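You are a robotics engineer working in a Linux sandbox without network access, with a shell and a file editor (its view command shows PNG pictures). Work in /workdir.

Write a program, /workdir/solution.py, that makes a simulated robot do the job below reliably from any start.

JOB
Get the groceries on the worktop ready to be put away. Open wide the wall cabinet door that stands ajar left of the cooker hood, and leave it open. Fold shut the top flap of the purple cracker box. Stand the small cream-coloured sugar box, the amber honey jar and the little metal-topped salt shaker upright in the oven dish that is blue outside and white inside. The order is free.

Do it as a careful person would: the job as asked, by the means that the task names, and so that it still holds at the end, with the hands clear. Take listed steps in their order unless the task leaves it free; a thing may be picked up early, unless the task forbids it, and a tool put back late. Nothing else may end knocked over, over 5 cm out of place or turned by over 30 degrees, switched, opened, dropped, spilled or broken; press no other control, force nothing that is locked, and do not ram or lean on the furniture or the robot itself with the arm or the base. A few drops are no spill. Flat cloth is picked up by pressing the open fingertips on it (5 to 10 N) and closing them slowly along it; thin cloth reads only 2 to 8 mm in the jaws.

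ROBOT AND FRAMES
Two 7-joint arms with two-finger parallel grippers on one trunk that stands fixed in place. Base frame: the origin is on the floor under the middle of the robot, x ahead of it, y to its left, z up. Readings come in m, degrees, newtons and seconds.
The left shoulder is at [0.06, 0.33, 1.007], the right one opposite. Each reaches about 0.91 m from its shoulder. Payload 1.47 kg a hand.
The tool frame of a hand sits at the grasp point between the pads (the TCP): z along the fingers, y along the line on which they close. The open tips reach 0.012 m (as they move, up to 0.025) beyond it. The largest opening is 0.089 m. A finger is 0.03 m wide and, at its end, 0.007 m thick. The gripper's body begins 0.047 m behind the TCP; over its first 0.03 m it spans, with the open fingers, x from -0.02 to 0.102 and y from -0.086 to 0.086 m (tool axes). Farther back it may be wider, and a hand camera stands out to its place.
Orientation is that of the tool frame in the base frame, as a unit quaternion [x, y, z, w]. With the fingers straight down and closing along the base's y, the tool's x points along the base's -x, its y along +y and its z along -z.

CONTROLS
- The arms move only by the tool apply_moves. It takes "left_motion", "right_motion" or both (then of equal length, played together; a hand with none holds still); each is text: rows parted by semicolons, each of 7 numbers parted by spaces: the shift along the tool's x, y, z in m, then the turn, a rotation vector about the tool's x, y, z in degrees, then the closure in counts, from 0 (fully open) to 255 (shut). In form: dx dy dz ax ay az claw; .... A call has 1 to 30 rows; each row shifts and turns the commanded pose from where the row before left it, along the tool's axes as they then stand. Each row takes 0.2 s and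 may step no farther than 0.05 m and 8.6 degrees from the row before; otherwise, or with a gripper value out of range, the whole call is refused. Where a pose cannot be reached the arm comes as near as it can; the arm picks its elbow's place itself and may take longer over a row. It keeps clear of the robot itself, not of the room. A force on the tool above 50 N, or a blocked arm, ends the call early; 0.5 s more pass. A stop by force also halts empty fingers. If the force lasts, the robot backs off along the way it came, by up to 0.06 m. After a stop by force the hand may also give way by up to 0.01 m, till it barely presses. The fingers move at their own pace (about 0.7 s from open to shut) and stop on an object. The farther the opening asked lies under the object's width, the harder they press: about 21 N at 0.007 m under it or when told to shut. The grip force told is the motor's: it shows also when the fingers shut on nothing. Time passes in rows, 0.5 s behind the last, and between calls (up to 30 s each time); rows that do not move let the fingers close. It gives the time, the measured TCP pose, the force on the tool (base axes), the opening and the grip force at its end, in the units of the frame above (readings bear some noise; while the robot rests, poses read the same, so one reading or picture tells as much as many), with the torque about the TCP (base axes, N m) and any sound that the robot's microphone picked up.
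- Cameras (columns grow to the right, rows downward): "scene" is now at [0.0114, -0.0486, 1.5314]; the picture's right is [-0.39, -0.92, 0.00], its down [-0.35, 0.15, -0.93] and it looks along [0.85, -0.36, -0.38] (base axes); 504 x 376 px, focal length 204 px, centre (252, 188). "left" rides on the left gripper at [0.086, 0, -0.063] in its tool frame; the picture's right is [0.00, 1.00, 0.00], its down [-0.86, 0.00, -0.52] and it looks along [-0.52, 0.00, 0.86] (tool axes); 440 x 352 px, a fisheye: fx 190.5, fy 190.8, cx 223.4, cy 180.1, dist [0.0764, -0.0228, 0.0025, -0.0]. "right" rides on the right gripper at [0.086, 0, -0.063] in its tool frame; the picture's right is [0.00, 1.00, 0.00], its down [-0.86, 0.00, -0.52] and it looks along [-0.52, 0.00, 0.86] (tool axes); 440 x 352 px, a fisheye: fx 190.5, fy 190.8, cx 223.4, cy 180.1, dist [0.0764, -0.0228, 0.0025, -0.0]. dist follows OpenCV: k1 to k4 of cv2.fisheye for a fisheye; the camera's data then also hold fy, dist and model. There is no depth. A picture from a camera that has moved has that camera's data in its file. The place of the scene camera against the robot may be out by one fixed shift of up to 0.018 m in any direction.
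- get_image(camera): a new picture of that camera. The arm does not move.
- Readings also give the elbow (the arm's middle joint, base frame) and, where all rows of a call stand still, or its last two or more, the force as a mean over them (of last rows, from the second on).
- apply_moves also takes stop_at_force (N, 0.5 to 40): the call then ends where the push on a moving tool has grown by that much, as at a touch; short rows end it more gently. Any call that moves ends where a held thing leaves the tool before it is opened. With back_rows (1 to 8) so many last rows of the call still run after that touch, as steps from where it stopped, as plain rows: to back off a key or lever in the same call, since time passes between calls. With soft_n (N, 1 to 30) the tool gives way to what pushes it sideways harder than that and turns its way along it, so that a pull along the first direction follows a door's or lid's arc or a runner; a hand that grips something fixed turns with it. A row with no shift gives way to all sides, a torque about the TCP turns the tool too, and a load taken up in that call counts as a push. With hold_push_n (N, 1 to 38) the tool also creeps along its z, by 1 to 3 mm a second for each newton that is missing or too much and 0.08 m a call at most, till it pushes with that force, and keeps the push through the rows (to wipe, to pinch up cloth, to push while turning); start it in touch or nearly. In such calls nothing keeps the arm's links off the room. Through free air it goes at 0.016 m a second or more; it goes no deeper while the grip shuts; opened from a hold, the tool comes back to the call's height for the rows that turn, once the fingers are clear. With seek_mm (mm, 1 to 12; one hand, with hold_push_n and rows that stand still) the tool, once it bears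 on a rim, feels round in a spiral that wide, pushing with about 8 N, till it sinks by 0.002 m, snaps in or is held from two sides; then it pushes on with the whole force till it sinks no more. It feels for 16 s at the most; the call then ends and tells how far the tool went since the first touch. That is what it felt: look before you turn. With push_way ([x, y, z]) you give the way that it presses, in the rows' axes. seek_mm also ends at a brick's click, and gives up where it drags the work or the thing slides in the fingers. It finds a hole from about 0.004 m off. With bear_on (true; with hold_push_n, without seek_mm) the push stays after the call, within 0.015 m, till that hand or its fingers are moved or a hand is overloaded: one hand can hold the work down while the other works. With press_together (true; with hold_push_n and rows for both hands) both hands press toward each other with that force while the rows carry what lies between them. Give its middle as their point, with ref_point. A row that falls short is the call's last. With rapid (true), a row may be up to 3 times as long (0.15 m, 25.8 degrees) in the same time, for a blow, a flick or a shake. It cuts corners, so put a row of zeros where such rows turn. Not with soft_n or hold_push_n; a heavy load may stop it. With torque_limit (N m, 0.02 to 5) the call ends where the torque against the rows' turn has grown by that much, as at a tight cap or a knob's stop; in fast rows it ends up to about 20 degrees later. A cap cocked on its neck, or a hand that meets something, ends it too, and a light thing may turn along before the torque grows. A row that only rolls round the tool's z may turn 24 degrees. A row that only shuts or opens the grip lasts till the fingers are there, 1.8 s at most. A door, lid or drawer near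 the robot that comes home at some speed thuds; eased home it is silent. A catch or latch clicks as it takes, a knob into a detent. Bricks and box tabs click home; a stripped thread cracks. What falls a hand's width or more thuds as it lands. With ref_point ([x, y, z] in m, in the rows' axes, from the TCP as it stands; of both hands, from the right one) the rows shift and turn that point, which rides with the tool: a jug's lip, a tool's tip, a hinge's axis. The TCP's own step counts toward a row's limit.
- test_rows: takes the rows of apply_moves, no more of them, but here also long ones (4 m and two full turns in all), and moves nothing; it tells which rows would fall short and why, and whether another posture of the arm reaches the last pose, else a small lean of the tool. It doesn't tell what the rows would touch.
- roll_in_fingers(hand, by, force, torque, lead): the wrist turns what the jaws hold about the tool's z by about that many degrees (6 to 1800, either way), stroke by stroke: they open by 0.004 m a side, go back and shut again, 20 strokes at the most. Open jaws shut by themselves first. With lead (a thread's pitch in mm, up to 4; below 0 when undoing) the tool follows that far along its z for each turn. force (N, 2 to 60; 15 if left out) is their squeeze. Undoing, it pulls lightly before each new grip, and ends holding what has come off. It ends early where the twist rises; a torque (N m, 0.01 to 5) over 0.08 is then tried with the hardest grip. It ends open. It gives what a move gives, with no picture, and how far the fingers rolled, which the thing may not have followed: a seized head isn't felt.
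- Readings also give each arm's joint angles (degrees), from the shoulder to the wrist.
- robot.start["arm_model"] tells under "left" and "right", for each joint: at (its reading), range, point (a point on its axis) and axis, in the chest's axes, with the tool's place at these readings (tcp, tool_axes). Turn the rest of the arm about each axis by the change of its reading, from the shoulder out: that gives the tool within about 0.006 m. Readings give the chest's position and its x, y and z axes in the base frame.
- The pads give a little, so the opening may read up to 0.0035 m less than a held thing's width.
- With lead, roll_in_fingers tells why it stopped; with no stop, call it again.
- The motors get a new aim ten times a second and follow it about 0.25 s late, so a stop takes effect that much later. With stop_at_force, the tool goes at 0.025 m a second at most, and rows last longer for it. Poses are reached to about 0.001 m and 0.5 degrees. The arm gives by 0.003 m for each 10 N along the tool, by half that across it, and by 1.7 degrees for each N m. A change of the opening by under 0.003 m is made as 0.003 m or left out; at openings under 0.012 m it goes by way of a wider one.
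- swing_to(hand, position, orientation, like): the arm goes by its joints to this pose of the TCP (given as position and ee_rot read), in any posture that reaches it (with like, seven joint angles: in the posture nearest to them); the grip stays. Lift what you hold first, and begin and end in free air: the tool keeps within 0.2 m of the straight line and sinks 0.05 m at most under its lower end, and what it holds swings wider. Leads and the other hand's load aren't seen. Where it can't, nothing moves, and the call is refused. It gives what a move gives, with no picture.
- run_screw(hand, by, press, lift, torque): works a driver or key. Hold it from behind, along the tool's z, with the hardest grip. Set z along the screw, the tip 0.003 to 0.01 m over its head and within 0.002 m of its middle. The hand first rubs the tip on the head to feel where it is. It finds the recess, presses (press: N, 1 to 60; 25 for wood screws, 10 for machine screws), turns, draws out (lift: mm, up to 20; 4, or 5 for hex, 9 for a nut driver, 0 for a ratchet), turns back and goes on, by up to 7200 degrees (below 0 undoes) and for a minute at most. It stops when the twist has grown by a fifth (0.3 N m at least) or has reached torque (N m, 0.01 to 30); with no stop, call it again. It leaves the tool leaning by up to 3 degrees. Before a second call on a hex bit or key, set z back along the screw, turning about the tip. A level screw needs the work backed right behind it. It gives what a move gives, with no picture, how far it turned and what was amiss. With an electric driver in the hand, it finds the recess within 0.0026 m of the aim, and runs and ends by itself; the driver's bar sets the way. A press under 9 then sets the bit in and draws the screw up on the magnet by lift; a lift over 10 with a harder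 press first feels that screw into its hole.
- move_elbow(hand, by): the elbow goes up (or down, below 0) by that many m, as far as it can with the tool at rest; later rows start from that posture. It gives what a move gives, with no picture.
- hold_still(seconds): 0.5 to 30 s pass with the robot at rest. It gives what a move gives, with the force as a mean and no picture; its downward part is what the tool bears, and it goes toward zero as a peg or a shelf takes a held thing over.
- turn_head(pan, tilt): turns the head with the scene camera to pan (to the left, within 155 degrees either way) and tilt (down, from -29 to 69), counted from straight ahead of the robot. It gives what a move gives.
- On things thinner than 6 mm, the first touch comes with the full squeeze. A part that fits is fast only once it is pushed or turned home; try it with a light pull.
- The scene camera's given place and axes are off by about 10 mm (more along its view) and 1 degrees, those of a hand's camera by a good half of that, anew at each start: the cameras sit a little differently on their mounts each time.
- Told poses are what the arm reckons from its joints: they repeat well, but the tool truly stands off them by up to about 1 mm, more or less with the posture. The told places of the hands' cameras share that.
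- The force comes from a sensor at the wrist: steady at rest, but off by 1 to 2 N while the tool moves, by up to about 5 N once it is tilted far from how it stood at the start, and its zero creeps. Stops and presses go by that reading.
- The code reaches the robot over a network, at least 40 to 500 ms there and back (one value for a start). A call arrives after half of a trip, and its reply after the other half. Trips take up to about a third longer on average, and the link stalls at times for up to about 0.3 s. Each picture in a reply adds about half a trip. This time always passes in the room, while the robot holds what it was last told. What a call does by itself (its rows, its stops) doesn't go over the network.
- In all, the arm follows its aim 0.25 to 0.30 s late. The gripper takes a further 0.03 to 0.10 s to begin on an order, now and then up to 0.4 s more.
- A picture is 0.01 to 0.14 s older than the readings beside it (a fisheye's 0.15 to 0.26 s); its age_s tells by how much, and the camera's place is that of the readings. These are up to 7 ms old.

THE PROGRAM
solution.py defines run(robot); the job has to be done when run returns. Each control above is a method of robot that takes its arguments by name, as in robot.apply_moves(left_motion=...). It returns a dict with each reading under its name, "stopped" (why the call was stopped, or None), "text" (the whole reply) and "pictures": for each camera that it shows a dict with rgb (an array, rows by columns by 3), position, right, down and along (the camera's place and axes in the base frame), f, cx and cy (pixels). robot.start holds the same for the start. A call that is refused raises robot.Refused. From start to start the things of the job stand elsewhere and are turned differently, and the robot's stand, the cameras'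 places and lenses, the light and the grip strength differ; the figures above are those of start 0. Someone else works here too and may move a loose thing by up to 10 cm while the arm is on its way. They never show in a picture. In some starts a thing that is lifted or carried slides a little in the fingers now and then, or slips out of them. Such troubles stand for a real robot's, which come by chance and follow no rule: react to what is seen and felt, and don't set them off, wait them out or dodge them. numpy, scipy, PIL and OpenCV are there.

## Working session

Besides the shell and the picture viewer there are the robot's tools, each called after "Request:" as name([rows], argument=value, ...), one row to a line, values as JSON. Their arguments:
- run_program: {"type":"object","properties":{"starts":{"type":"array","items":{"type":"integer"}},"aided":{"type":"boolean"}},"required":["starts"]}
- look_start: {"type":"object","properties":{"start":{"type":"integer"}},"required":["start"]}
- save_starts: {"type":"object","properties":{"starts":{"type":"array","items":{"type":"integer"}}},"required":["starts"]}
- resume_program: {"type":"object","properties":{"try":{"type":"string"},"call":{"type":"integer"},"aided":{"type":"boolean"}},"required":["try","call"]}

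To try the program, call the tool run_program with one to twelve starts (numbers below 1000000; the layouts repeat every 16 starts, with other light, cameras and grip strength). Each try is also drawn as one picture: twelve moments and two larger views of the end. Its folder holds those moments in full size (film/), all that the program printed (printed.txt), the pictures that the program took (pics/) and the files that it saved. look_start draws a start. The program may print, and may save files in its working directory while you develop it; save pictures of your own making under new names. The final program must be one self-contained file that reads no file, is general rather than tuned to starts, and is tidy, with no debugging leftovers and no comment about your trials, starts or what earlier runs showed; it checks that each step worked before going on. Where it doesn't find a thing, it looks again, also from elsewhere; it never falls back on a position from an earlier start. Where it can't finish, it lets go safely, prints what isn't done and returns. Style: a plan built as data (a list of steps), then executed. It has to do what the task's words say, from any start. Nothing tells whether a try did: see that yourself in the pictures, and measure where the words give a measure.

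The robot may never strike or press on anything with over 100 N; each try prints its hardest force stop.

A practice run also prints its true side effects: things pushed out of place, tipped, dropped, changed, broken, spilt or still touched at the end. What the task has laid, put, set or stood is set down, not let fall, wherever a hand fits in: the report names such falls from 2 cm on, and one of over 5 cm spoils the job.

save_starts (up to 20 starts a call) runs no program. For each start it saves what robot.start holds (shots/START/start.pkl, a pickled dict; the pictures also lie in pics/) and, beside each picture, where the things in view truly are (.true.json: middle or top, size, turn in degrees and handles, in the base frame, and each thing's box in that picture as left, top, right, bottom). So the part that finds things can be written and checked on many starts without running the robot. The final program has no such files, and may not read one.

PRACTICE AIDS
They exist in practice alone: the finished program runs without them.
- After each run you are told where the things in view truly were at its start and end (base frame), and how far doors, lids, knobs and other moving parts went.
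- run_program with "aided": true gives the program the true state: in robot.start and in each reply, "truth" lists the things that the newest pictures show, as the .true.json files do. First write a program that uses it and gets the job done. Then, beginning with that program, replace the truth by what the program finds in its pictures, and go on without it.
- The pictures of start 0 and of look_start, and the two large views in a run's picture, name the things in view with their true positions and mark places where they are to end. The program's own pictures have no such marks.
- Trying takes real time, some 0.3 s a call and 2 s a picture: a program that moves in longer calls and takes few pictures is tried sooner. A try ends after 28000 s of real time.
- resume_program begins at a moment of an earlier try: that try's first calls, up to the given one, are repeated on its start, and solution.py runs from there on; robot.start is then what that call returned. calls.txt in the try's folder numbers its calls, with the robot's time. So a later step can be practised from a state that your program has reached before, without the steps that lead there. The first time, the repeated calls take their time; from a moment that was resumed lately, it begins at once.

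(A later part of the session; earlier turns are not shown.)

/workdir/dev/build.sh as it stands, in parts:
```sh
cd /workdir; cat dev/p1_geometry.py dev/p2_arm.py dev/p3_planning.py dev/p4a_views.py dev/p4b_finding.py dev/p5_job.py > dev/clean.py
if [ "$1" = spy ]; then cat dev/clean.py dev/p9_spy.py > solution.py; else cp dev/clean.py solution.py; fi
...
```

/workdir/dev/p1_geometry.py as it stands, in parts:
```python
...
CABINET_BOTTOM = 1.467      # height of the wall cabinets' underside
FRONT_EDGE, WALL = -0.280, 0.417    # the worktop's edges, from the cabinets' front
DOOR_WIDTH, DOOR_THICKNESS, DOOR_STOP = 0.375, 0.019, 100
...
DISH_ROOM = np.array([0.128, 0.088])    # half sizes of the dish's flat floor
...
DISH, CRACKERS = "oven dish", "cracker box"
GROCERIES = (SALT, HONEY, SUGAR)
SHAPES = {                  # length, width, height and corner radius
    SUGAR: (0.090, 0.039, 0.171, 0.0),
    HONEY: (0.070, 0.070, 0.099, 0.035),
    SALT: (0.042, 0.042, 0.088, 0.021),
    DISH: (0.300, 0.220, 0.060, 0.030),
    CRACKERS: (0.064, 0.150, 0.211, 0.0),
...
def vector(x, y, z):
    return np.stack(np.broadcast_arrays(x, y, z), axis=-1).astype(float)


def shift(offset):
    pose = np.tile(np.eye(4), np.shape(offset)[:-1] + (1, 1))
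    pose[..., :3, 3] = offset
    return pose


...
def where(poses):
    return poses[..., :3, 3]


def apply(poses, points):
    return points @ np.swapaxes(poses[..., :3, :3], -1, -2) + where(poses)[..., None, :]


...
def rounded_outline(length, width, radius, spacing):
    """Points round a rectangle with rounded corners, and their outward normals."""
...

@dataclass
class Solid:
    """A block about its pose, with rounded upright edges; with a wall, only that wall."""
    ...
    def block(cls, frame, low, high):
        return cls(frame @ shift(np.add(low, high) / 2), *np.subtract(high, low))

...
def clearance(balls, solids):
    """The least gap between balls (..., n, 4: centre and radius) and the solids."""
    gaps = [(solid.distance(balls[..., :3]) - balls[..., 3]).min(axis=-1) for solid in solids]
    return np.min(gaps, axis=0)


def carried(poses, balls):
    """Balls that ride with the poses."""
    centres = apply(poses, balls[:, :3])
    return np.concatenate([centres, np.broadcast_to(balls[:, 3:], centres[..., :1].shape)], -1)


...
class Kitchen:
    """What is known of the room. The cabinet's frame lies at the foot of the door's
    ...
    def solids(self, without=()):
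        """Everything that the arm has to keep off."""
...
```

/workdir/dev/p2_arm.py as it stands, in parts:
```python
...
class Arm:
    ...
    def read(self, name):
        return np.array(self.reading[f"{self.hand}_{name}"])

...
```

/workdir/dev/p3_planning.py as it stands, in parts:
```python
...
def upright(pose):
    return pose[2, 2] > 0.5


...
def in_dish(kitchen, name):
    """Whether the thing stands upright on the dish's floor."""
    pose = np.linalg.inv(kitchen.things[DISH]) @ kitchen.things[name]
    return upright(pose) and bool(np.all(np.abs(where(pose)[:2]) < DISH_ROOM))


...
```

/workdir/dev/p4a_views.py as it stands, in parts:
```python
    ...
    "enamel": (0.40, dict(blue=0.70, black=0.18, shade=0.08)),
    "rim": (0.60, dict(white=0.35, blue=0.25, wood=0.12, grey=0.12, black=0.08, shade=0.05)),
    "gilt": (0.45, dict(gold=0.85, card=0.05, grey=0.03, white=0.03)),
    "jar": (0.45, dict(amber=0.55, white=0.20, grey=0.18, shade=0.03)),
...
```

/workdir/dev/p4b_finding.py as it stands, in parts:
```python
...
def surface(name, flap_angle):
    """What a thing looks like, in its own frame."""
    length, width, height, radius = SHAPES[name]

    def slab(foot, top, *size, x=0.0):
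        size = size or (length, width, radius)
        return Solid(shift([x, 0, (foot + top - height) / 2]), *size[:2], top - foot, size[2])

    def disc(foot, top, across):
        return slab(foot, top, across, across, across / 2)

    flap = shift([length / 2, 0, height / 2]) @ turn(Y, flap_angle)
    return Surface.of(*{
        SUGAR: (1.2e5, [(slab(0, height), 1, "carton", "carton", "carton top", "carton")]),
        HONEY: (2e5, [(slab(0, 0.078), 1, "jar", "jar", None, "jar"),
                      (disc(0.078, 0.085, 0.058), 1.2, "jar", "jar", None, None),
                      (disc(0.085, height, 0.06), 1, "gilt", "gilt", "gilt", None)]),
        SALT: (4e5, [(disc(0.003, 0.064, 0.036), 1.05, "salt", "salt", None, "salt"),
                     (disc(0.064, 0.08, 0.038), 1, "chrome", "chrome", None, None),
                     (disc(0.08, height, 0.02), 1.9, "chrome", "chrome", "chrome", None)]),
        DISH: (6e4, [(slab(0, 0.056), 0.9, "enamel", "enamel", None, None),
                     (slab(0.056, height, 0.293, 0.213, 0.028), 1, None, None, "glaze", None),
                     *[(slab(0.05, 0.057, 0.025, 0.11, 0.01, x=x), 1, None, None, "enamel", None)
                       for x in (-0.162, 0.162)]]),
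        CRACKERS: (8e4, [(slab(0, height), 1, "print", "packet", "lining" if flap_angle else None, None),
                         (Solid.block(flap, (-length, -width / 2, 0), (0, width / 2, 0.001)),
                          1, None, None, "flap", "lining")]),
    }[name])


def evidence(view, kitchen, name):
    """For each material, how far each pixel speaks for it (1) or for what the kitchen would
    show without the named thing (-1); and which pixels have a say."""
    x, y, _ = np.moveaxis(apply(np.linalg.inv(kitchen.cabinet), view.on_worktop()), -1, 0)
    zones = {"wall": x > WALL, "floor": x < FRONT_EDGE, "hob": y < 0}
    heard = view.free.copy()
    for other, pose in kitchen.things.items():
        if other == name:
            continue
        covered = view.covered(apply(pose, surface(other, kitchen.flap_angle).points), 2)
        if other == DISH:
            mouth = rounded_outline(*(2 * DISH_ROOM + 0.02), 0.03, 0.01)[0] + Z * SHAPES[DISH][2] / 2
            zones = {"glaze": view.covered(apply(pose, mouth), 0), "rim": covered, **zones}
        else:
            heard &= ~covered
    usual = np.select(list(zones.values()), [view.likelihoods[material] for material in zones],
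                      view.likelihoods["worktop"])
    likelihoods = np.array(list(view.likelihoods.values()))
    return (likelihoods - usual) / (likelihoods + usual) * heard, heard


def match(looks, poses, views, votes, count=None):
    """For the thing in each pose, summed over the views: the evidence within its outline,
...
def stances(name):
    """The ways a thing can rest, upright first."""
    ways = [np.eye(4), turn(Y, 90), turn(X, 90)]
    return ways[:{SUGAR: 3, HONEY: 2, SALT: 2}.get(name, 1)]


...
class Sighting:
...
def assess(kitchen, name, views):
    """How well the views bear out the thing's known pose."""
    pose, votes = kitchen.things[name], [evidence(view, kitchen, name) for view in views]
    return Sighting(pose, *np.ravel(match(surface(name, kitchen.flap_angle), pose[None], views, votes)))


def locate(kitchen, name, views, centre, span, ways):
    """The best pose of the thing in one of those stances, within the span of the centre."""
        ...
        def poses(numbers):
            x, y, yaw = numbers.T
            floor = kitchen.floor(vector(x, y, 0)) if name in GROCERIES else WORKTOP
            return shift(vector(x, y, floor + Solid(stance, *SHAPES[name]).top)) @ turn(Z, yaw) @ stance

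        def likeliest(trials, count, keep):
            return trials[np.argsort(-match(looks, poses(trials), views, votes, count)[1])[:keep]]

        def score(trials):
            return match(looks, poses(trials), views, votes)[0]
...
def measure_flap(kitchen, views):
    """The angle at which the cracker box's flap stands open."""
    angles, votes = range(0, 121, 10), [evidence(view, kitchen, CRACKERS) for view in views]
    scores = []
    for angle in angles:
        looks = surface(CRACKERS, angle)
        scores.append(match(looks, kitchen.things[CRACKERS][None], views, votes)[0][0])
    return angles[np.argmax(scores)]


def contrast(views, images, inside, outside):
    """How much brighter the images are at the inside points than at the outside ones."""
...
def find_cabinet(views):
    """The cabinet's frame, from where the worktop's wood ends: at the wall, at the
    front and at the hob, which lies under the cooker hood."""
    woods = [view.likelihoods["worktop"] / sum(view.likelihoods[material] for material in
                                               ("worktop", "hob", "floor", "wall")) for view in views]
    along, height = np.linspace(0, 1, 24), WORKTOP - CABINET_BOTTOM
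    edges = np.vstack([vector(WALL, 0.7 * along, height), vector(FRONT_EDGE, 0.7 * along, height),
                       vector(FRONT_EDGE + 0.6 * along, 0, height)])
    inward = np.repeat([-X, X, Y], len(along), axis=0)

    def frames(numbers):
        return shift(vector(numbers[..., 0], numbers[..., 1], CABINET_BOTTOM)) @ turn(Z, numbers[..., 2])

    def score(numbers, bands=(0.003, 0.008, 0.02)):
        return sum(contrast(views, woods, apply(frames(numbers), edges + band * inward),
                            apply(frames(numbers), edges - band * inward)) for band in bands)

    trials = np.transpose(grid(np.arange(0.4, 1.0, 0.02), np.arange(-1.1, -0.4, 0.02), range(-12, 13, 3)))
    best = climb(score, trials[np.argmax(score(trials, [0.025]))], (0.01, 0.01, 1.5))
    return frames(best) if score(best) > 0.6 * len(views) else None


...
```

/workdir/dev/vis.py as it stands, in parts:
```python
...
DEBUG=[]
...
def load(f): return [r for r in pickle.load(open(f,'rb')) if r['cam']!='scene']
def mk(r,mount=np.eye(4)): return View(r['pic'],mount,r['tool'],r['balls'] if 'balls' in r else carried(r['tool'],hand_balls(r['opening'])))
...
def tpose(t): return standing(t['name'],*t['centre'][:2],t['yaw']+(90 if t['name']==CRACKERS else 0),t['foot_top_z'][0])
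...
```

View /workdir/dev/m1.png

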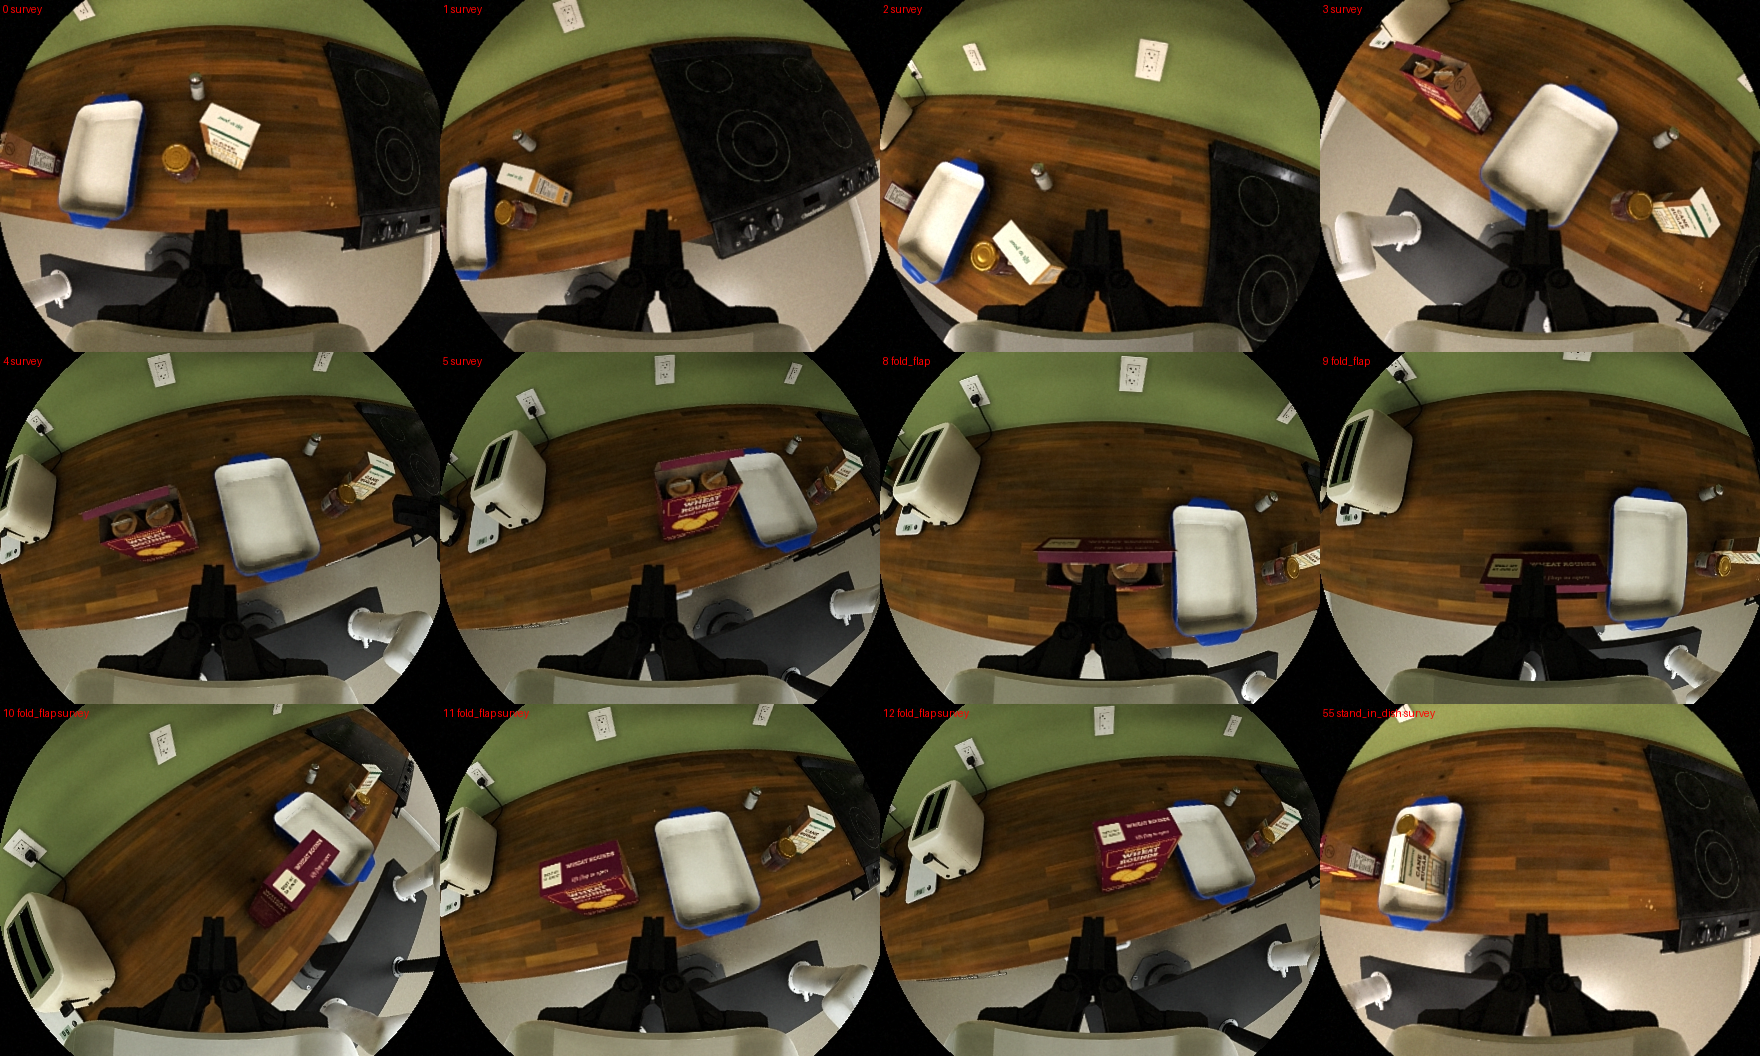

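```bash
cd /workdir/dev; export OMP_NUM_THREADS=1 OPENBLAS_NUM_THREADS=1
python3 - <<'E'
s=open('p4a_views.py').read()
s=s.replace('''    "rim": (0.60, dict(white=0.35, blue=0.25, wood=0.12, grey=0.12, black=0.08, shade=0.05)),\n''','')
open('p4a_views.py','w').write(s)
s=open('p4b_finding.py').read()
a=s.index('    zones = {"wall"'); b=s.index('    usual = np.select')
s=s[:a]+'''    zones = {"glaze": False, "wall": x > WALL, "floor": x < FRONT_EDGE, "hob": y < HOB_EDGE}
    heard = view.free & (np.abs(x - FRONT_EDGE) > 0.012)
    for other, pose in kitchen.things.items():
        if other != name:
            covered = view.covered(apply(pose, surface(other, kitchen.flap_angle).points), 2)
            if other == DISH:
                mouth = rounded_outline(*(2 * DISH_ROOM + 0.02), 0.03, 0.01)[0] + Z * SHAPES[DISH][2] / 2
                zones["glaze"] = view.covered(apply(pose, mouth), 0)
                covered &= ~zones["glaze"]
            heard &= ~covered
'''+s[b:]
s=s.replace("vector(FRONT_EDGE + 0.6 * along, 0, height)","vector(FRONT_EDGE + 0.6 * along, HOB_EDGE, height)")
s=s.replace('''        def likeliest(trials, count, keep):
            return trials[''','''        def likeliest(trials, count, keep):
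            trials = trials[np.argsort(-np.minimum(room_for(kitchen, name, poses(trials)), -0.008), kind="stable")]
            return trials[''') if False else s
s=s.replace('''        def likeliest(trials, count, keep):
            return trials[np.argsort(-match(looks, poses(trials), views, votes, count)[1])[:keep]]
''','''        def likeliest(trials, count, keep):
            agreement = match(looks, poses(trials), views, votes, count)[1]
            return trials[np.lexsort([-agreement, ~possible(kitchen, name, poses(trials))])[:keep]]
''')
s=s.replace('''@dataclass
class Sighting:''','''def possible(kitchen, name, poses):
    """Whether the thing would be on the worktop in those poses, and not inside another."""
    length, width, height, _ = SHAPES[name]
    radius = min(length, width, height) / 2
    core = np.column_stack([vector(0, 0, np.linspace(-1, 1, 3) * (height / 2 - radius)), [radius] * 3])
    on_worktop = apply(np.linalg.inv(kitchen.cabinet), where(poses))[:, 0] > FRONT_EDGE
    if name not in GROCERIES:
        return on_worktop
    return on_worktop & (clearance(carried(poses, core), kitchen.solids([name, "door"])) > -0.01)


@dataclass
class Sighting:''')
s=s.replace('''"lining" if flap_angle else None''','''"lining" if flap_angle > 45 else None''')
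s=s.replace('''                          1, None, None, "flap", "lining")]),''','''                          1, None, None, "flap", "lining"),
                         (Solid.block(flap, (-length, -width / 2, -0.015), (0.001 - length, width / 2, 0)),
                          1, "flap" if flap_angle else None, None, None, None)]),''')
s=s.replace("range(0, 121, 10)","range(0, 121, 20)").replace("    return angles[np.argmax(scores)]\n\n\ndef contrast","    DEBUG.append(scores)\n    return angles[np.argmax(scores)]\n\n\ndef contrast")
open('p4b_finding.py','w').write(s)
s=open('p1_geometry.py').read()
s=s.replace("FRONT_EDGE, WALL = -0.280, 0.417    # the worktop's edges, from the cabinets' front","FRONT_EDGE, WALL, HOB_EDGE = -0.280, 0.417, 0.006   # the worktop's edges, from the door's hinge")
open('p1_geometry.py','w').write(s)
E
cat >> vis.py <<'E'
def groups(R):
    """consecutive survey records -> lists per camera"""
    out=[];cur=[]
    for r in R:
        if r['tag'].endswith('survey') and (not cur or cur[-1]['cam']==r['cam'] and r['t']-cur[-1]['t']<14): cur.append(r)
        else:
            if cur: out.append(cur)
            cur=[r] if r['tag'].endswith('survey') else []
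    return out+[cur]*bool(cur)
def mounts(R): return {r['cam']:r['mount'] for r in R if r['mount'] is not None}
def true_kitchen(r):
    T=r['alltruth']; return Kitchen({n:tpose(T[n]) for n in SHAPES if n in T},shift(T['middle wall cabinet right door']['pivot']),29,round(T['cracker box flap']['now']))
E
cat > /tmp/t7.py <<'E'
exec(open('/workdir/dev/vis.py').read())
for f in sorted(glob.glob('/workdir/runs/010*/record.pkl')):
    R=load(f); m=mounts(R); G=groups(R)
    for g in [g for g in G if g[0]['cam']=='left'][:2]:
        V=[mk(r,m['left']) for r in g]; k=true_kitchen(g[-1]); tr=k.things[CRACKERS]; true=k.flap_angle
        for assume in (0,60):
            k.flap_angle=assume; s=locate(k,CRACKERS,V,where(tr)[:2],.12,stances(CRACKERS)); k.things[CRACKERS]=s.pose
            a=measure_flap(k,V); print('flap true',true,'assume',assume,'->',a,(np.array(DEBUG[-1])/max(DEBUG[-1])).round(2),((where(s.pose)-where(tr))*1e3).round(),'q%.2f'%s.quality)
    for g in [g for g in G if g[0]['cam']=='right'][:5]:
        V=[mk(r,m['right']) for r in g]; k=true_kitchen(g[-1]); c=apply(k.cabinet,np.array([[.07,.5,0]]))[0]; out=''
        for n in GROCERIES:
            tr=k.things[n]; s=locate(k,n,V,c[:2],(.35,.7),stances(n)); a=assess(k,n,V)
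            k2=Kitchen(dict(k.things),k.cabinet,29,k.flap_angle); SHAPES['x']=SHAPES[n]; k2.things['x']=tr; s0=surface; surface=lambda nm,fa:s0(n if nm=='x' else nm,fa)
            fp=locate(k2,n,V,c[:2],(.35,.7),stances(n)); surface=s0; del SHAPES['x']
            out+=' | %s%s e%.0f%s q%.2f s%.1f true q%.2f s%.1f false q%.2f s%.1f'%(n[:3],'*'*in_dish(k,n),1e3*np.linalg.norm((where(s.pose)-where(tr))[:2]),'' if upright(s.pose) else 'L',s.quality,s.shown,a.quality,a.shown,fp.quality,fp.shown)
        print(out)
E
python3 /tmp/t7.py
```

```text
flap true 60 assume 0 -> 60 [0.65 0.59 0.64 1.   0.59 0.51 0.54] [-1.  5.  0.] q0.56
flap true 60 assume 60 -> 60 [0.59 0.56 0.62 1.   0.58 0.5  0.53] [-2.  5.  0.] q0.71
flap true 0 assume 0 -> 0 [1.   0.95 0.81 0.79 0.53 0.41 0.39] [-3.  4.  0.] q0.92
flap true 0 assume 60 -> 0 [1.   0.96 0.81 0.84 0.54 0.44 0.4 ] [-6.  5.  0.] q0.60
 | sal e4 q0.84 s4.0 true q0.73 s4.0 false q0.49 s2.8 | hon e3 q0.72 s3.4 true q0.68 s3.4 false q0.00 s0.0 | sug e2 q0.92 s3.0 true q0.90 s3.0 false q0.37 s1.8
 | sal e4 q0.84 s5.0 true q0.74 s5.0 false q0.42 s3.1 | hon* e3 q0.64 s5.0 true q0.63 s5.0 false q0.00 s0.0 | sug e3 q0.83 s3.5 true q0.80 s3.6 false q0.37 s1.9
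 | sal* e3 q0.43 s4.7 true q0.42 s4.8 false q0.36 s3.2 | hon* e5 q0.65 s5.0 true q0.64 s5.0 false q0.00 s0.0 | sug e3 q0.84 s3.5 true q0.81 s3.5 false q0.31 s1.8
 | sal* e119 q0.37 s2.6 true q0.53 s1.5 false q0.37 s2.6 | hon* e5 q0.72 s4.3 true q0.69 s4.4 false q0.00 s0.0 | sug* e15 q0.53 s2.8 true q0.46 s2.9 false q0.30 s1.7
 | sal* e117 q0.40 s2.7 true q0.50 s1.5 false q0.40 s2.7 | hon* e5 q0.70 s4.3 true q0.68 s4.4 false q0.00 s0.0 | sug* e15 q0.54 s2.9 true q0.47 s3.0 false q0.33 s1.7
flap true 60 assume 0 -> 60 [0.73 0.68 0.6  1.   0.58 0.53 0.53] [-6. -4.  0.] q0.61
flap true 60 assume 60 -> 60 [0.69 0.65 0.63 1.   0.53 0.48 0.48] [-3. -9.  0.] q0.73
flap true 0 assume 0 -> 0 [1.   0.99 0.86 0.87 0.55 0.43 0.42] [-7. -4.  0.] q0.91
flap true 0 assume 60 -> 0 [1.   0.99 0.86 0.88 0.55 0.43 0.43] [-7. -6.  0.] q0.67
 | sal e4 q0.92 s4.0 true q0.82 s4.0 false q0.34 s1.9 | hon e4 q0.73 s2.7 true q0.69 s2.7 false q0.23 s0.1 | sug e4 q0.90 s1.9 true q0.93 s1.7 false q0.37 s1.2
 | sal e5 q0.92 s5.0 true q0.83 s5.0 false q0.30 s3.5 | hon* e4 q0.51 s5.0 true q0.50 s5.0 false q0.24 s0.0 | sug e4 q0.90 s2.3 true q0.93 s2.0 false q0.34 s1.2
 | sal* e7 q0.28 s4.9 true q0.26 s4.9 false q0.25 s3.7 | hon* e4 q0.50 s4.9 true q0.49 s4.9 false q0.26 s0.0 | sug e4 q0.90 s2.3 true q0.93 s2.1 false q0.39 s1.2
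 | sal* e128 q0.39 s2.0 true q0.31 s1.9 false q0.39 s2.0 | hon* e5 q0.61 s4.0 true q0.57 s4.1 false q0.12 s0.0 | sug* e9 q0.49 s3.4 true q0.47 s3.4 false q0.36 s1.4
 | sal* e100 q0.32 s3.2 true q0.27 s1.9 false q0.32 s3.2 | hon* e3 q0.60 s4.0 true q0.58 s4.1 false q0.00 s0.0 | sug* e12 q0.49 s3.4 true q0.46 s3.4 false q0.36 s1.3
flap true 60 assume 0 -> 60 [0.64 0.59 0.65 1.   0.58 0.58 0.61] [-3.  6.  0.] q0.52
flap true 60 assume 60 -> 60 [0.6  0.56 0.62 1.   0.58 0.57 0.6 ] [-4.  5.  0.] q0.67
flap true 0 assume 0 -> 0 [1.   0.95 0.79 0.72 0.46 0.34 0.33] [-4.  6.  0.] q0.88
flap true 0 assume 60 -> 0 [1.   0.95 0.8  0.76 0.46 0.35 0.33] [-7.  8.  0.] q0.50
 | sal e4 q0.77 s4.0 true q0.71 s4.0 false q0.51 s3.1 | hon e2 q0.73 s3.4 true q0.72 s3.4 false q0.00 s0.0 | sug e3 q0.84 s3.4 true q0.82 s3.5 false q0.50 s1.8
 | sal e3 q0.80 s5.0 true q0.74 s5.0 false q0.52 s3.0 | hon e2 q0.75 s3.6 true q0.73 s3.6 false q0.00 s0.0 | sug e3 q0.77 s4.4 true q0.75 s4.4 false q0.48 s1.8
 | sal e4 q0.79 s5.0 true q0.73 s5.0 false q0.52 s2.9 | hon* e5 q0.85 s4.8 true q0.84 s4.8 false q0.00 s0.0 | sug e3 q0.78 s4.7 true q0.75 s4.7 false q0.49 s1.8
 | sal* e4 q0.44 s4.1 true q0.42 s4.0 false q0.48 s2.9 | hon* e3 q0.85 s4.8 true q0.84 s4.8 false q0.00 s0.0 | sug e3 q0.78 s4.6 true q0.75 s4.7 false q0.45 s1.7
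 | sal* e87 q0.51 s2.8 true q0.40 s1.1 false q0.51 s2.8 | hon* e4 q0.85 s4.3 true q0.84 s4.3 false q0.00 s0.0 | sug* e14 q0.52 s2.4 true q0.47 s2.4 false q0.46 s1.7
```

```bash
cd /workdir/dev; wc -l p*.py; cat build.sh; cat p1_geometry.py p2_arm.py
```

```text
  250 p1_geometry.py
  168 p2_arm.py
  260 p3_planning.py
  175 p4a_views.py
  243 p4b_finding.py
  359 p5_job.py
  167 p5_steps_aided.py
   75 p9_spy.py
 1697 total
cd /workdir; cat dev/p1_geometry.py dev/p2_arm.py dev/p3_planning.py dev/p4a_views.py dev/p4b_finding.py dev/p5_job.py > dev/clean.py
if [ "$1" = spy ]; then cat dev/clean.py dev/p9_spy.py > solution.py; else cp dev/clean.py solution.py; fi
python3 -c "import solution"
"""Gets the groceries on the worktop ready to be put away.

The hand cameras survey the kitchen, a list of steps is drawn up from what they
find, and each step is carried out, checked and, if need be, tried again.

Lengths are in metres and angles in degrees (the joints' in radians). A pose is a
4 x 4 matrix in the base frame; most functions also take stacks of poses.
"""
import itertools
from contextlib import suppress
from dataclasses import dataclass, field, replace
from functools import lru_cache, partial
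from typing import Callable

import cv2
import numpy as np
from scipy.optimize import least_squares
from scipy.spatial.transform import Rotation

# ------------------------------------------------------------------ dimensions

WORKTOP = 0.915             # height of the worktop
CABINET_BOTTOM = 1.467      # height of the wall cabinets' underside
FRONT_EDGE, WALL, HOB_EDGE = -0.280, 0.417, 0.006   # the worktop's edges, from the door's hinge
DOOR_WIDTH, DOOR_THICKNESS, DOOR_STOP = 0.375, 0.019, 100
DISH_FLOOR = WORKTOP + 0.006
DISH_ROOM = np.array([0.128, 0.088])    # half sizes of the dish's flat floor
FULL_OPENING = 0.089

SUGAR, HONEY, SALT = "sugar box", "honey jar", "salt shaker"
DISH, CRACKERS = "oven dish", "cracker box"
GROCERIES = (SALT, HONEY, SUGAR)
SHAPES = {                  # length, width, height and corner radius
    SUGAR: (0.090, 0.039, 0.171, 0.0),
    HONEY: (0.070, 0.070, 0.099, 0.035),
    SALT: (0.042, 0.042, 0.088, 0.021),
    DISH: (0.300, 0.220, 0.060, 0.030),
    CRACKERS: (0.064, 0.150, 0.211, 0.0),
}


class Setback(Exception):
    """A step did not go as planned; it may be tried again."""


class NoWay(Setback):
    """As things stand, the arm cannot get there."""


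# -------------------------------------------------------------------- geometry

X, Y, Z = np.eye(3)


def unit(vectors):
    return vectors / np.maximum(np.linalg.norm(vectors, axis=-1, keepdims=True), 1e-12)


def grid(*axes):
    """Every combination of the axes' values, as one flat array per axis."""
    return [values.ravel() for values in np.meshgrid(*axes, indexing="ij")]


def vector(x, y, z):
    return np.stack(np.broadcast_arrays(x, y, z), axis=-1).astype(float)


def shift(offset):
    pose = np.tile(np.eye(4), np.shape(offset)[:-1] + (1, 1))
    pose[..., :3, 3] = offset
    return pose


def turn(axis, degrees=1.0):
    """A turn about the axis, by the given degrees times the axis' length."""
    rotvec = np.radians(degrees)[..., None] * axis
    pose = shift(np.zeros(rotvec.shape))
    matrices = Rotation.from_rotvec(rotvec.reshape(-1, 3)).as_matrix()
    pose[..., :3, :3] = matrices.reshape(rotvec.shape + (3,))
    return pose


def turn_of(poses):
    """The rotation vectors of the poses, in degrees."""
    rotations = Rotation.from_matrix(poses[..., :3, :3].reshape(-1, 3, 3))
    return np.degrees(rotations.as_rotvec()).reshape(poses.shape[:-2] + (3,))


def where(poses):
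    return poses[..., :3, 3]


def apply(poses, points):
    return points @ np.swapaxes(poses[..., :3, :3], -1, -2) + where(poses)[..., None, :]


def heading_of(vectors):
    return np.degrees(np.arctan2(vectors[..., 1], vectors[..., 0]))


def about(point, degrees):
    """A turn about the upright line through the point."""
    return shift(point) @ turn(Z, degrees) @ shift(-point)


def hand_heading(tools):
    return heading_of(np.cross(Z, tools[..., :3, 1]))


def tool_pose(position, heading, tilt):
    """Fingers tilted from straight down towards the heading, the camera above them."""
    return shift(position) @ turn(Z, heading) @ turn(-Y, tilt) @ turn(X, 180)


def between(start, end, share):
    """The pose that lies that share of the straight way from the start to the end."""
    return (shift((where(end) - where(start)) * share) @ start
            @ turn(turn_of(np.linalg.inv(start) @ end) * share))


def leg(start, end, stride, twist):
    """Poses along the straight way to the end, at most a stride and a twist apart."""
    step = np.linalg.inv(start) @ end
    count = int(np.ceil(max(np.linalg.norm(where(step), axis=-1).max() / stride,
                            np.linalg.norm(turn_of(step), axis=-1).max() / twist, 1)))
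    return [between(start, end, (index + 1) / count) for index in range(count)]


def rounded_outline(length, width, radius, spacing):
    """Points round a rectangle with rounded corners, and their outward normals."""
    points, normals = [], []
    for quarter, (along, across) in enumerate([(length, width), (width, length)] * 2):
        straight = across - 2 * radius
        offsets = (np.arange(n := int(np.ceil(straight / spacing))) + 0.5) / max(n, 1) - 0.5
        angles = (np.arange(m := int(np.ceil(1.6 * radius / spacing))) + 0.5) / max(m, 1)
        arc = vector(np.cos(angles * np.pi / 2), np.sin(angles * np.pi / 2), 0)
        corner = np.array([along / 2 - radius, straight / 2, 0])
        quadrant = turn(Z, 90 * quarter)
        points.append(apply(quadrant, np.vstack([vector(along / 2, offsets * straight, 0),
                                                 corner + radius * arc])))
        normals.append(apply(quadrant, np.vstack([np.tile(X, (n, 1)), arc])))
    return np.vstack(points), np.vstack(normals)


@dataclass
class Solid:
    """A block about its pose, with rounded upright edges; with a wall, only that wall."""
    pose: np.ndarray
    length: float
    width: float
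    height: float
    radius: float = 0.0
    wall: float = 0.0

    @classmethod
    def block(cls, frame, low, high):
        return cls(frame @ shift(np.add(low, high) / 2), *np.subtract(high, low))

    @property
    def top(self):
        return self.pose[2, 3] + np.abs(self.pose[2, :3]) @ [self.length, self.width, self.height] / 2

    def distance(self, points):
        x, y, z = np.moveaxis(np.abs((points - where(self.pose)) @ self.pose[:3, :3]), -1, 0)
        side = self._corner(x - self.length / 2 + self.radius,
                            y - self.width / 2 + self.radius) - self.radius
        if self.wall:
            side = np.abs(side + self.wall / 2) - self.wall / 2
        return self._corner(side, z - self.height / 2)

    @staticmethod
    def _corner(a, b):
        return np.hypot(np.maximum(a, 0), np.maximum(b, 0)) + np.minimum(np.maximum(a, b), 0)


def clearance(balls, solids):
    """The least gap between balls (..., n, 4: centre and radius) and the solids."""
    gaps = [(solid.distance(balls[..., :3]) - balls[..., 3]).min(axis=-1) for solid in solids]
    return np.min(gaps, axis=0)


def carried(poses, balls):
    """Balls that ride with the poses."""
    centres = apply(poses, balls[:, :3])
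    return np.concatenate([centres, np.broadcast_to(balls[:, 3:], centres[..., :1].shape)], -1)


def skin(name):
    """A thing's sides as balls of no size, in its own frame."""
    length, width, height, radius = SHAPES[name]
    ring = rounded_outline(length, width, max(radius, 0.001), 0.02)[0]
    points = np.vstack([ring + level * Z for level in np.linspace(-height / 2, height / 2, 5)])
    return np.column_stack([points, np.zeros(len(points))])


def standing(name, x, y, yaw=0.0, floor=WORKTOP):
    """The pose of a thing's middle when it stands upright."""
    return shift(vector(x, y, floor + SHAPES[name][2] / 2)) @ turn(Z, yaw)


@dataclass
class Kitchen:
    """What is known of the room. The cabinet's frame lies at the foot of the door's
    hinge, with x into the wall and y along the front."""
    things: dict = field(default_factory=dict)
    cabinet: np.ndarray = None
    door_angle: float = 30.0
    flap_angle: float = 60.0

    def door(self, angle=None):
        return self.cabinet @ turn(Z, self.door_angle if angle is None else angle)

    def solid(self, name):
        return Solid(self.things[name], *SHAPES[name])

    def floor(self, places):
        """The height at which a thing would stand there."""
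        if DISH not in self.things:
            return np.full(places.shape[:-1], WORKTOP)
        inside = self.solid(DISH).distance(places * [1, 1, 0] + Z * DISH_FLOOR) < 0
        return np.where(inside, DISH_FLOOR, WORKTOP)

    def solids(self, without=()):
        """Everything that the arm has to keep off."""
        cabinet = shift([0.38, -1.0, CABINET_BOTTOM]) if self.cabinet is None else self.cabinet
        depth = 1.0 if self.cabinet is None else WALL - 0.03
        solids = [Solid.block(np.eye(4), (0.22, -2, 0), (2, 2, WORKTOP)),
                  Solid.block(cabinet, (depth, -2, -1), (2, 2, 1)),
                  Solid.block(cabinet, (-0.045, 0, 0), (1, 2, 1)),
                  Solid.block(cabinet, (-0.19, -0.8, 0.04), (1, -0.05, 1))]
        if self.cabinet is not None and "door" not in without:
            solids.append(Solid.block(self.door(), (-0.045, 0, 0),
                                        (DOOR_THICKNESS, DOOR_WIDTH, 0.8)))
        for name, pose in self.things.items():
            if name in without:
                continue
            length, width, height, radius = SHAPES[name]
            if name == DISH:
                solids += [Solid(pose, length, width, height, radius, wall=0.012),
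                           Solid(pose @ shift(-Z * height / 2), length, width,
                                 2 * (DISH_FLOOR - WORKTOP), radius)]
                solids += [Solid(pose @ shift([0.162 * end, 0, 0.025]), 0.026, 0.12, 0.01)
                           for end in (-1, 1)]
            elif name == CRACKERS:
                flap = length * np.sin(np.radians(min(self.flap_angle, 90)))
                solids.append(Solid(pose @ shift(Z * flap / 2), length, width, height + flap))
            else:
                solids.append(self.solid(name))
        return solids


# ------------------------------------------------------------------------ arms

# Balls that enclose the right arm with all joints at zero: the joint that moves
# them last, their place from the shoulder and their radius.
ARM_BALLS = np.array([
    (1, 0, 0, 0.14, 0.070), (2, 0.01, 0, 0.22, 0.060), (2, 0.052, 0.01, 0.293, 0.060),
    (3, 0.052, -0.085, 0.293, 0.060), (3, 0.015, -0.075, 0.36, 0.052),
    (3, -0.025, -0.05, 0.42, 0.052), (3, -0.025, 0, 0.43, 0.050),
    (4, -0.025, 0, 0.49, 0.045), (4, -0.025, -0.05, 0.56, 0.042),
    (4, -0.025, -0.072, 0.635, 0.048), (4, -0.025, -0.01, 0.635, 0.046),
    (5, -0.03, 0.04, 0.635, 0.050), (5, -0.101, 0.01, 0.635, 0.054), (5, -0.101, 0, 0.69, 0.043)])
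REACH = 0.640               # shoulder to wrist, a little short of a stretched arm
WRIST = (0.076, -0.247)     # the wrist's centre, beside and along the tool's axis


def fingertip(opening):
    """How far the fingertips stand out beyond the TCP."""
    return 0.025 - 0.013 * (opening / FULL_OPENING) ** 2.5


def hand_balls(opening):
    """Balls that enclose the gripper and its camera, in the tool frame."""
    tip, pad = fingertip(opening), opening / 2
    balls = [(0, 0, -0.15, 0.041), (0.088, 0, -0.068, 0.026), (0.058, 0, -0.1, 0.016),
             (-0.042, 0, -0.105, 0.028), (0, 0, -0.069, 0.022)]
    for side in (-1, 1):
        balls += [(0, side * 0.022, -0.112, 0.038), (0, side * 0.035, -0.069, 0.022),
                  (0, side * (0.03 + 0.8 * pad), tip - 0.066, 0.02),
                  (0, side * (pad + 0.011), tip - 0.044, 0.015)]
        for x in (-0.01, 0, 0.01):
            balls += [(x, side * (pad + 0.003), tip - 0.005, 0.006),
                      (0.8 * x, side * (pad + 0.005), tip - 0.021, 0.008)]
    return np.array(balls)


class Arm:
    """One arm: its readings, its kinematics and its moves."""

    def __init__(self, robot, hand):
        self.robot, self.hand, self.reading, self.claw = robot, hand, robot.start, 0
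        self.mount = None           # the camera's true pose against the told one, once known
        model = robot.start["arm_model"][hand]
        chest = shift(robot.start["chest position"])
        chest[:3, :3] = np.transpose(robot.start["chest axes"])
        self.points = apply(chest, np.array(model["point"]))
        self.axes = unit(np.array(model["axis"]) @ chest[:3, :3].T)
        self.rest, self.limits = np.radians(model["at"]), np.radians(model["range"]).T
        tool = shift(model["tcp"])
        tool[:3, :3] = Rotation.from_matrix(np.transpose(model["tool_axes"])).as_matrix()
        self.tool, self.shoulder = chest @ tool, self.points[0]
        upright = np.linalg.inv(self.links(np.zeros((1, 7)))[0])
        mirror = [1, 1 if hand == "right" else -1, 1]
        self.balls = [(int(link), carried(upright[int(link)] @ shift(self.shoulder),
                                          np.array([[*np.multiply(place, mirror), radius]])))
                      for link, *place, radius in ARM_BALLS]

    def read(self, name):
        return np.array(self.reading[f"{self.hand}_{name}"])

    @property
    def pose(self):
        pose = shift(self.read("position"))
        pose[:3, :3] = Rotation.from_quat(self.read("ee_rot")).as_matrix()
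        return pose

    @property
    def joints(self):
        return np.radians(self.read("joint angles"))

    @property
    def opening(self):
        return float(self.read("opening"))

    def spare_reach(self, tools):
        """How much farther the arm could stretch with its tool in these poses."""
        x, y, z = np.moveaxis(apply(np.linalg.inv(tools), self.shoulder[None])[..., 0, :], -1, 0)
        return REACH - np.hypot(np.hypot(x, y) - WRIST[0], z - WRIST[1])

    def links(self, joints):
        """How each link has moved from where it rests, for joints (n, 7)."""
        moves = turn(self.axes, np.degrees(joints - self.rest))
        moves[..., :3, 3] = self.points - np.einsum("njab,jb->nja", moves[..., :3, :3], self.points)
        for joint in range(1, 7):
            moves[:, joint] = moves[:, joint - 1] @ moves[:, joint]
        return moves

    def _follow(self, joints, goals):
        """The least joint motion that brings the tool to nearby goals, as the arm does it."""
        for _ in range(3):
            links = self.links(joints)
            tool = links[:, 6] @ self.tool
            axes = np.einsum("njab,jb->nja", links[..., :3, :3], self.axes)
            points = np.einsum("njab,jb->nja", links[..., :3, :3], self.points) + where(links)
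            jacobian = np.concatenate([np.cross(axes, where(tool)[:, None] - points), axes], -1)
            error = np.hstack([where(goals) - where(tool),
                               np.radians(turn_of(goals @ np.linalg.inv(tool)))])
            normal = np.swapaxes(jacobian, 1, 2) @ jacobian + 2e-5 * np.eye(6)
            change = (jacobian @ np.linalg.solve(normal, error[..., None]))[..., 0]
            joints = joints + change * 0.4 / np.maximum(np.abs(change).max(1, keepdims=True), 0.4)
        stretch = np.linalg.norm(points[:, 5] - self.shoulder, axis=-1)
        slack = np.minimum(joints - self.limits[0], self.limits[1] - joints).min(axis=1)
        return joints, (np.abs(error).max(axis=1) < 0.003) & (stretch < REACH) & (slack > 0.05)

    def rehearse(self, waypoints, joints=None, stride=0.025):
        """Works out the postures along straight legs through stacks of waypoints.
        Returns them (steps, n, 7) and which of the n ways the arm can go."""
        waypoints = np.broadcast_arrays(*[pose.reshape(-1, 4, 4) for pose in waypoints])
        joints = np.broadcast_to(self.joints if joints is None else joints, (len(waypoints[0]), 7))
        postures, able = [], True
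        for start, end in zip([self.links(joints)[:, 6] @ self.tool, *waypoints], waypoints):
            for goals in leg(start, end, stride, 300 * stride):
                joints, reached = self._follow(joints, goals)
                postures.append(joints)
                able = able & reached
        return np.array(postures), able

    def posture(self, goals):
        """The joints in which the arm is likely to arrive at each of the goals."""
        return self.rehearse([goals, goals, goals], stride=0.05)[0][-1]

    def body(self, postures, on_tool):
        """The balls that enclose the arm in each posture, with those on its tool."""
        links = self.links(postures.reshape(-1, 7))
        balls = [carried(links[:, link], ball) for link, ball in self.balls]
        return np.concatenate([*balls, carried(links[:, 6] @ self.tool, on_tool)], axis=1)

    def gaps(self, postures, on_tool, solids):
        return clearance(self.body(postures, on_tool), solids).reshape(postures.shape[:-1])

    def _send(self, rows, **options):
        text = "; ".join(" ".join(f"{value:.5f}" for value in row) + f" {self.claw}" for row in rows)
        self.reading = self.robot.apply_moves(**{f"{self.hand}_motion": text}, **options)
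        return self.reading["stopped"]

    def move(self, *waypoints, stride=0.03, feel=None):
        """Goes straight through the waypoints, a stride per row. With feel, it stops
        at a push of that many newtons and tells whether there was one."""
        poses = [self.pose]
        for waypoint in waypoints:
            poses += leg(poses[-1], waypoint, stride, min(8, max(1.5, 230 * stride)))
        steps = np.linalg.inv(poses[:-1]) @ poses[1:]
        rows = np.hstack([where(steps), turn_of(steps)])
        options = {"stop_at_force": feel} if feel else {}
        for part in np.array_split(rows, -(-len(rows) // 30)):
            if stopped := self._send(part, **options):
                if feel and "force" in stopped:
                    return True
                raise Setback(f"the {self.hand} arm was stopped: {stopped}")
        if np.linalg.norm(where(self.pose) - where(poses[-1])) > 0.012:
            raise Setback(f"the {self.hand} arm fell short of its goal")
        return False

    def relax(self):
        """Brings the elbow back up over the line from the shoulder to the hand."""
        for _ in range(3):
            if abs(self.joints[2]) > np.radians(12):
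                self.reading = self.robot.move_elbow(hand=self.hand, by=0.25)

    def grip(self, opening):
        claw = int(np.clip(round(255 * (1 - opening / FULL_OPENING)), 0, 255))
        if claw != self.claw:
            self.claw = claw
            self._send(np.zeros((1, 6)))

    def wait(self, seconds):
        self.reading = self.robot.hold_still(seconds=seconds)
```

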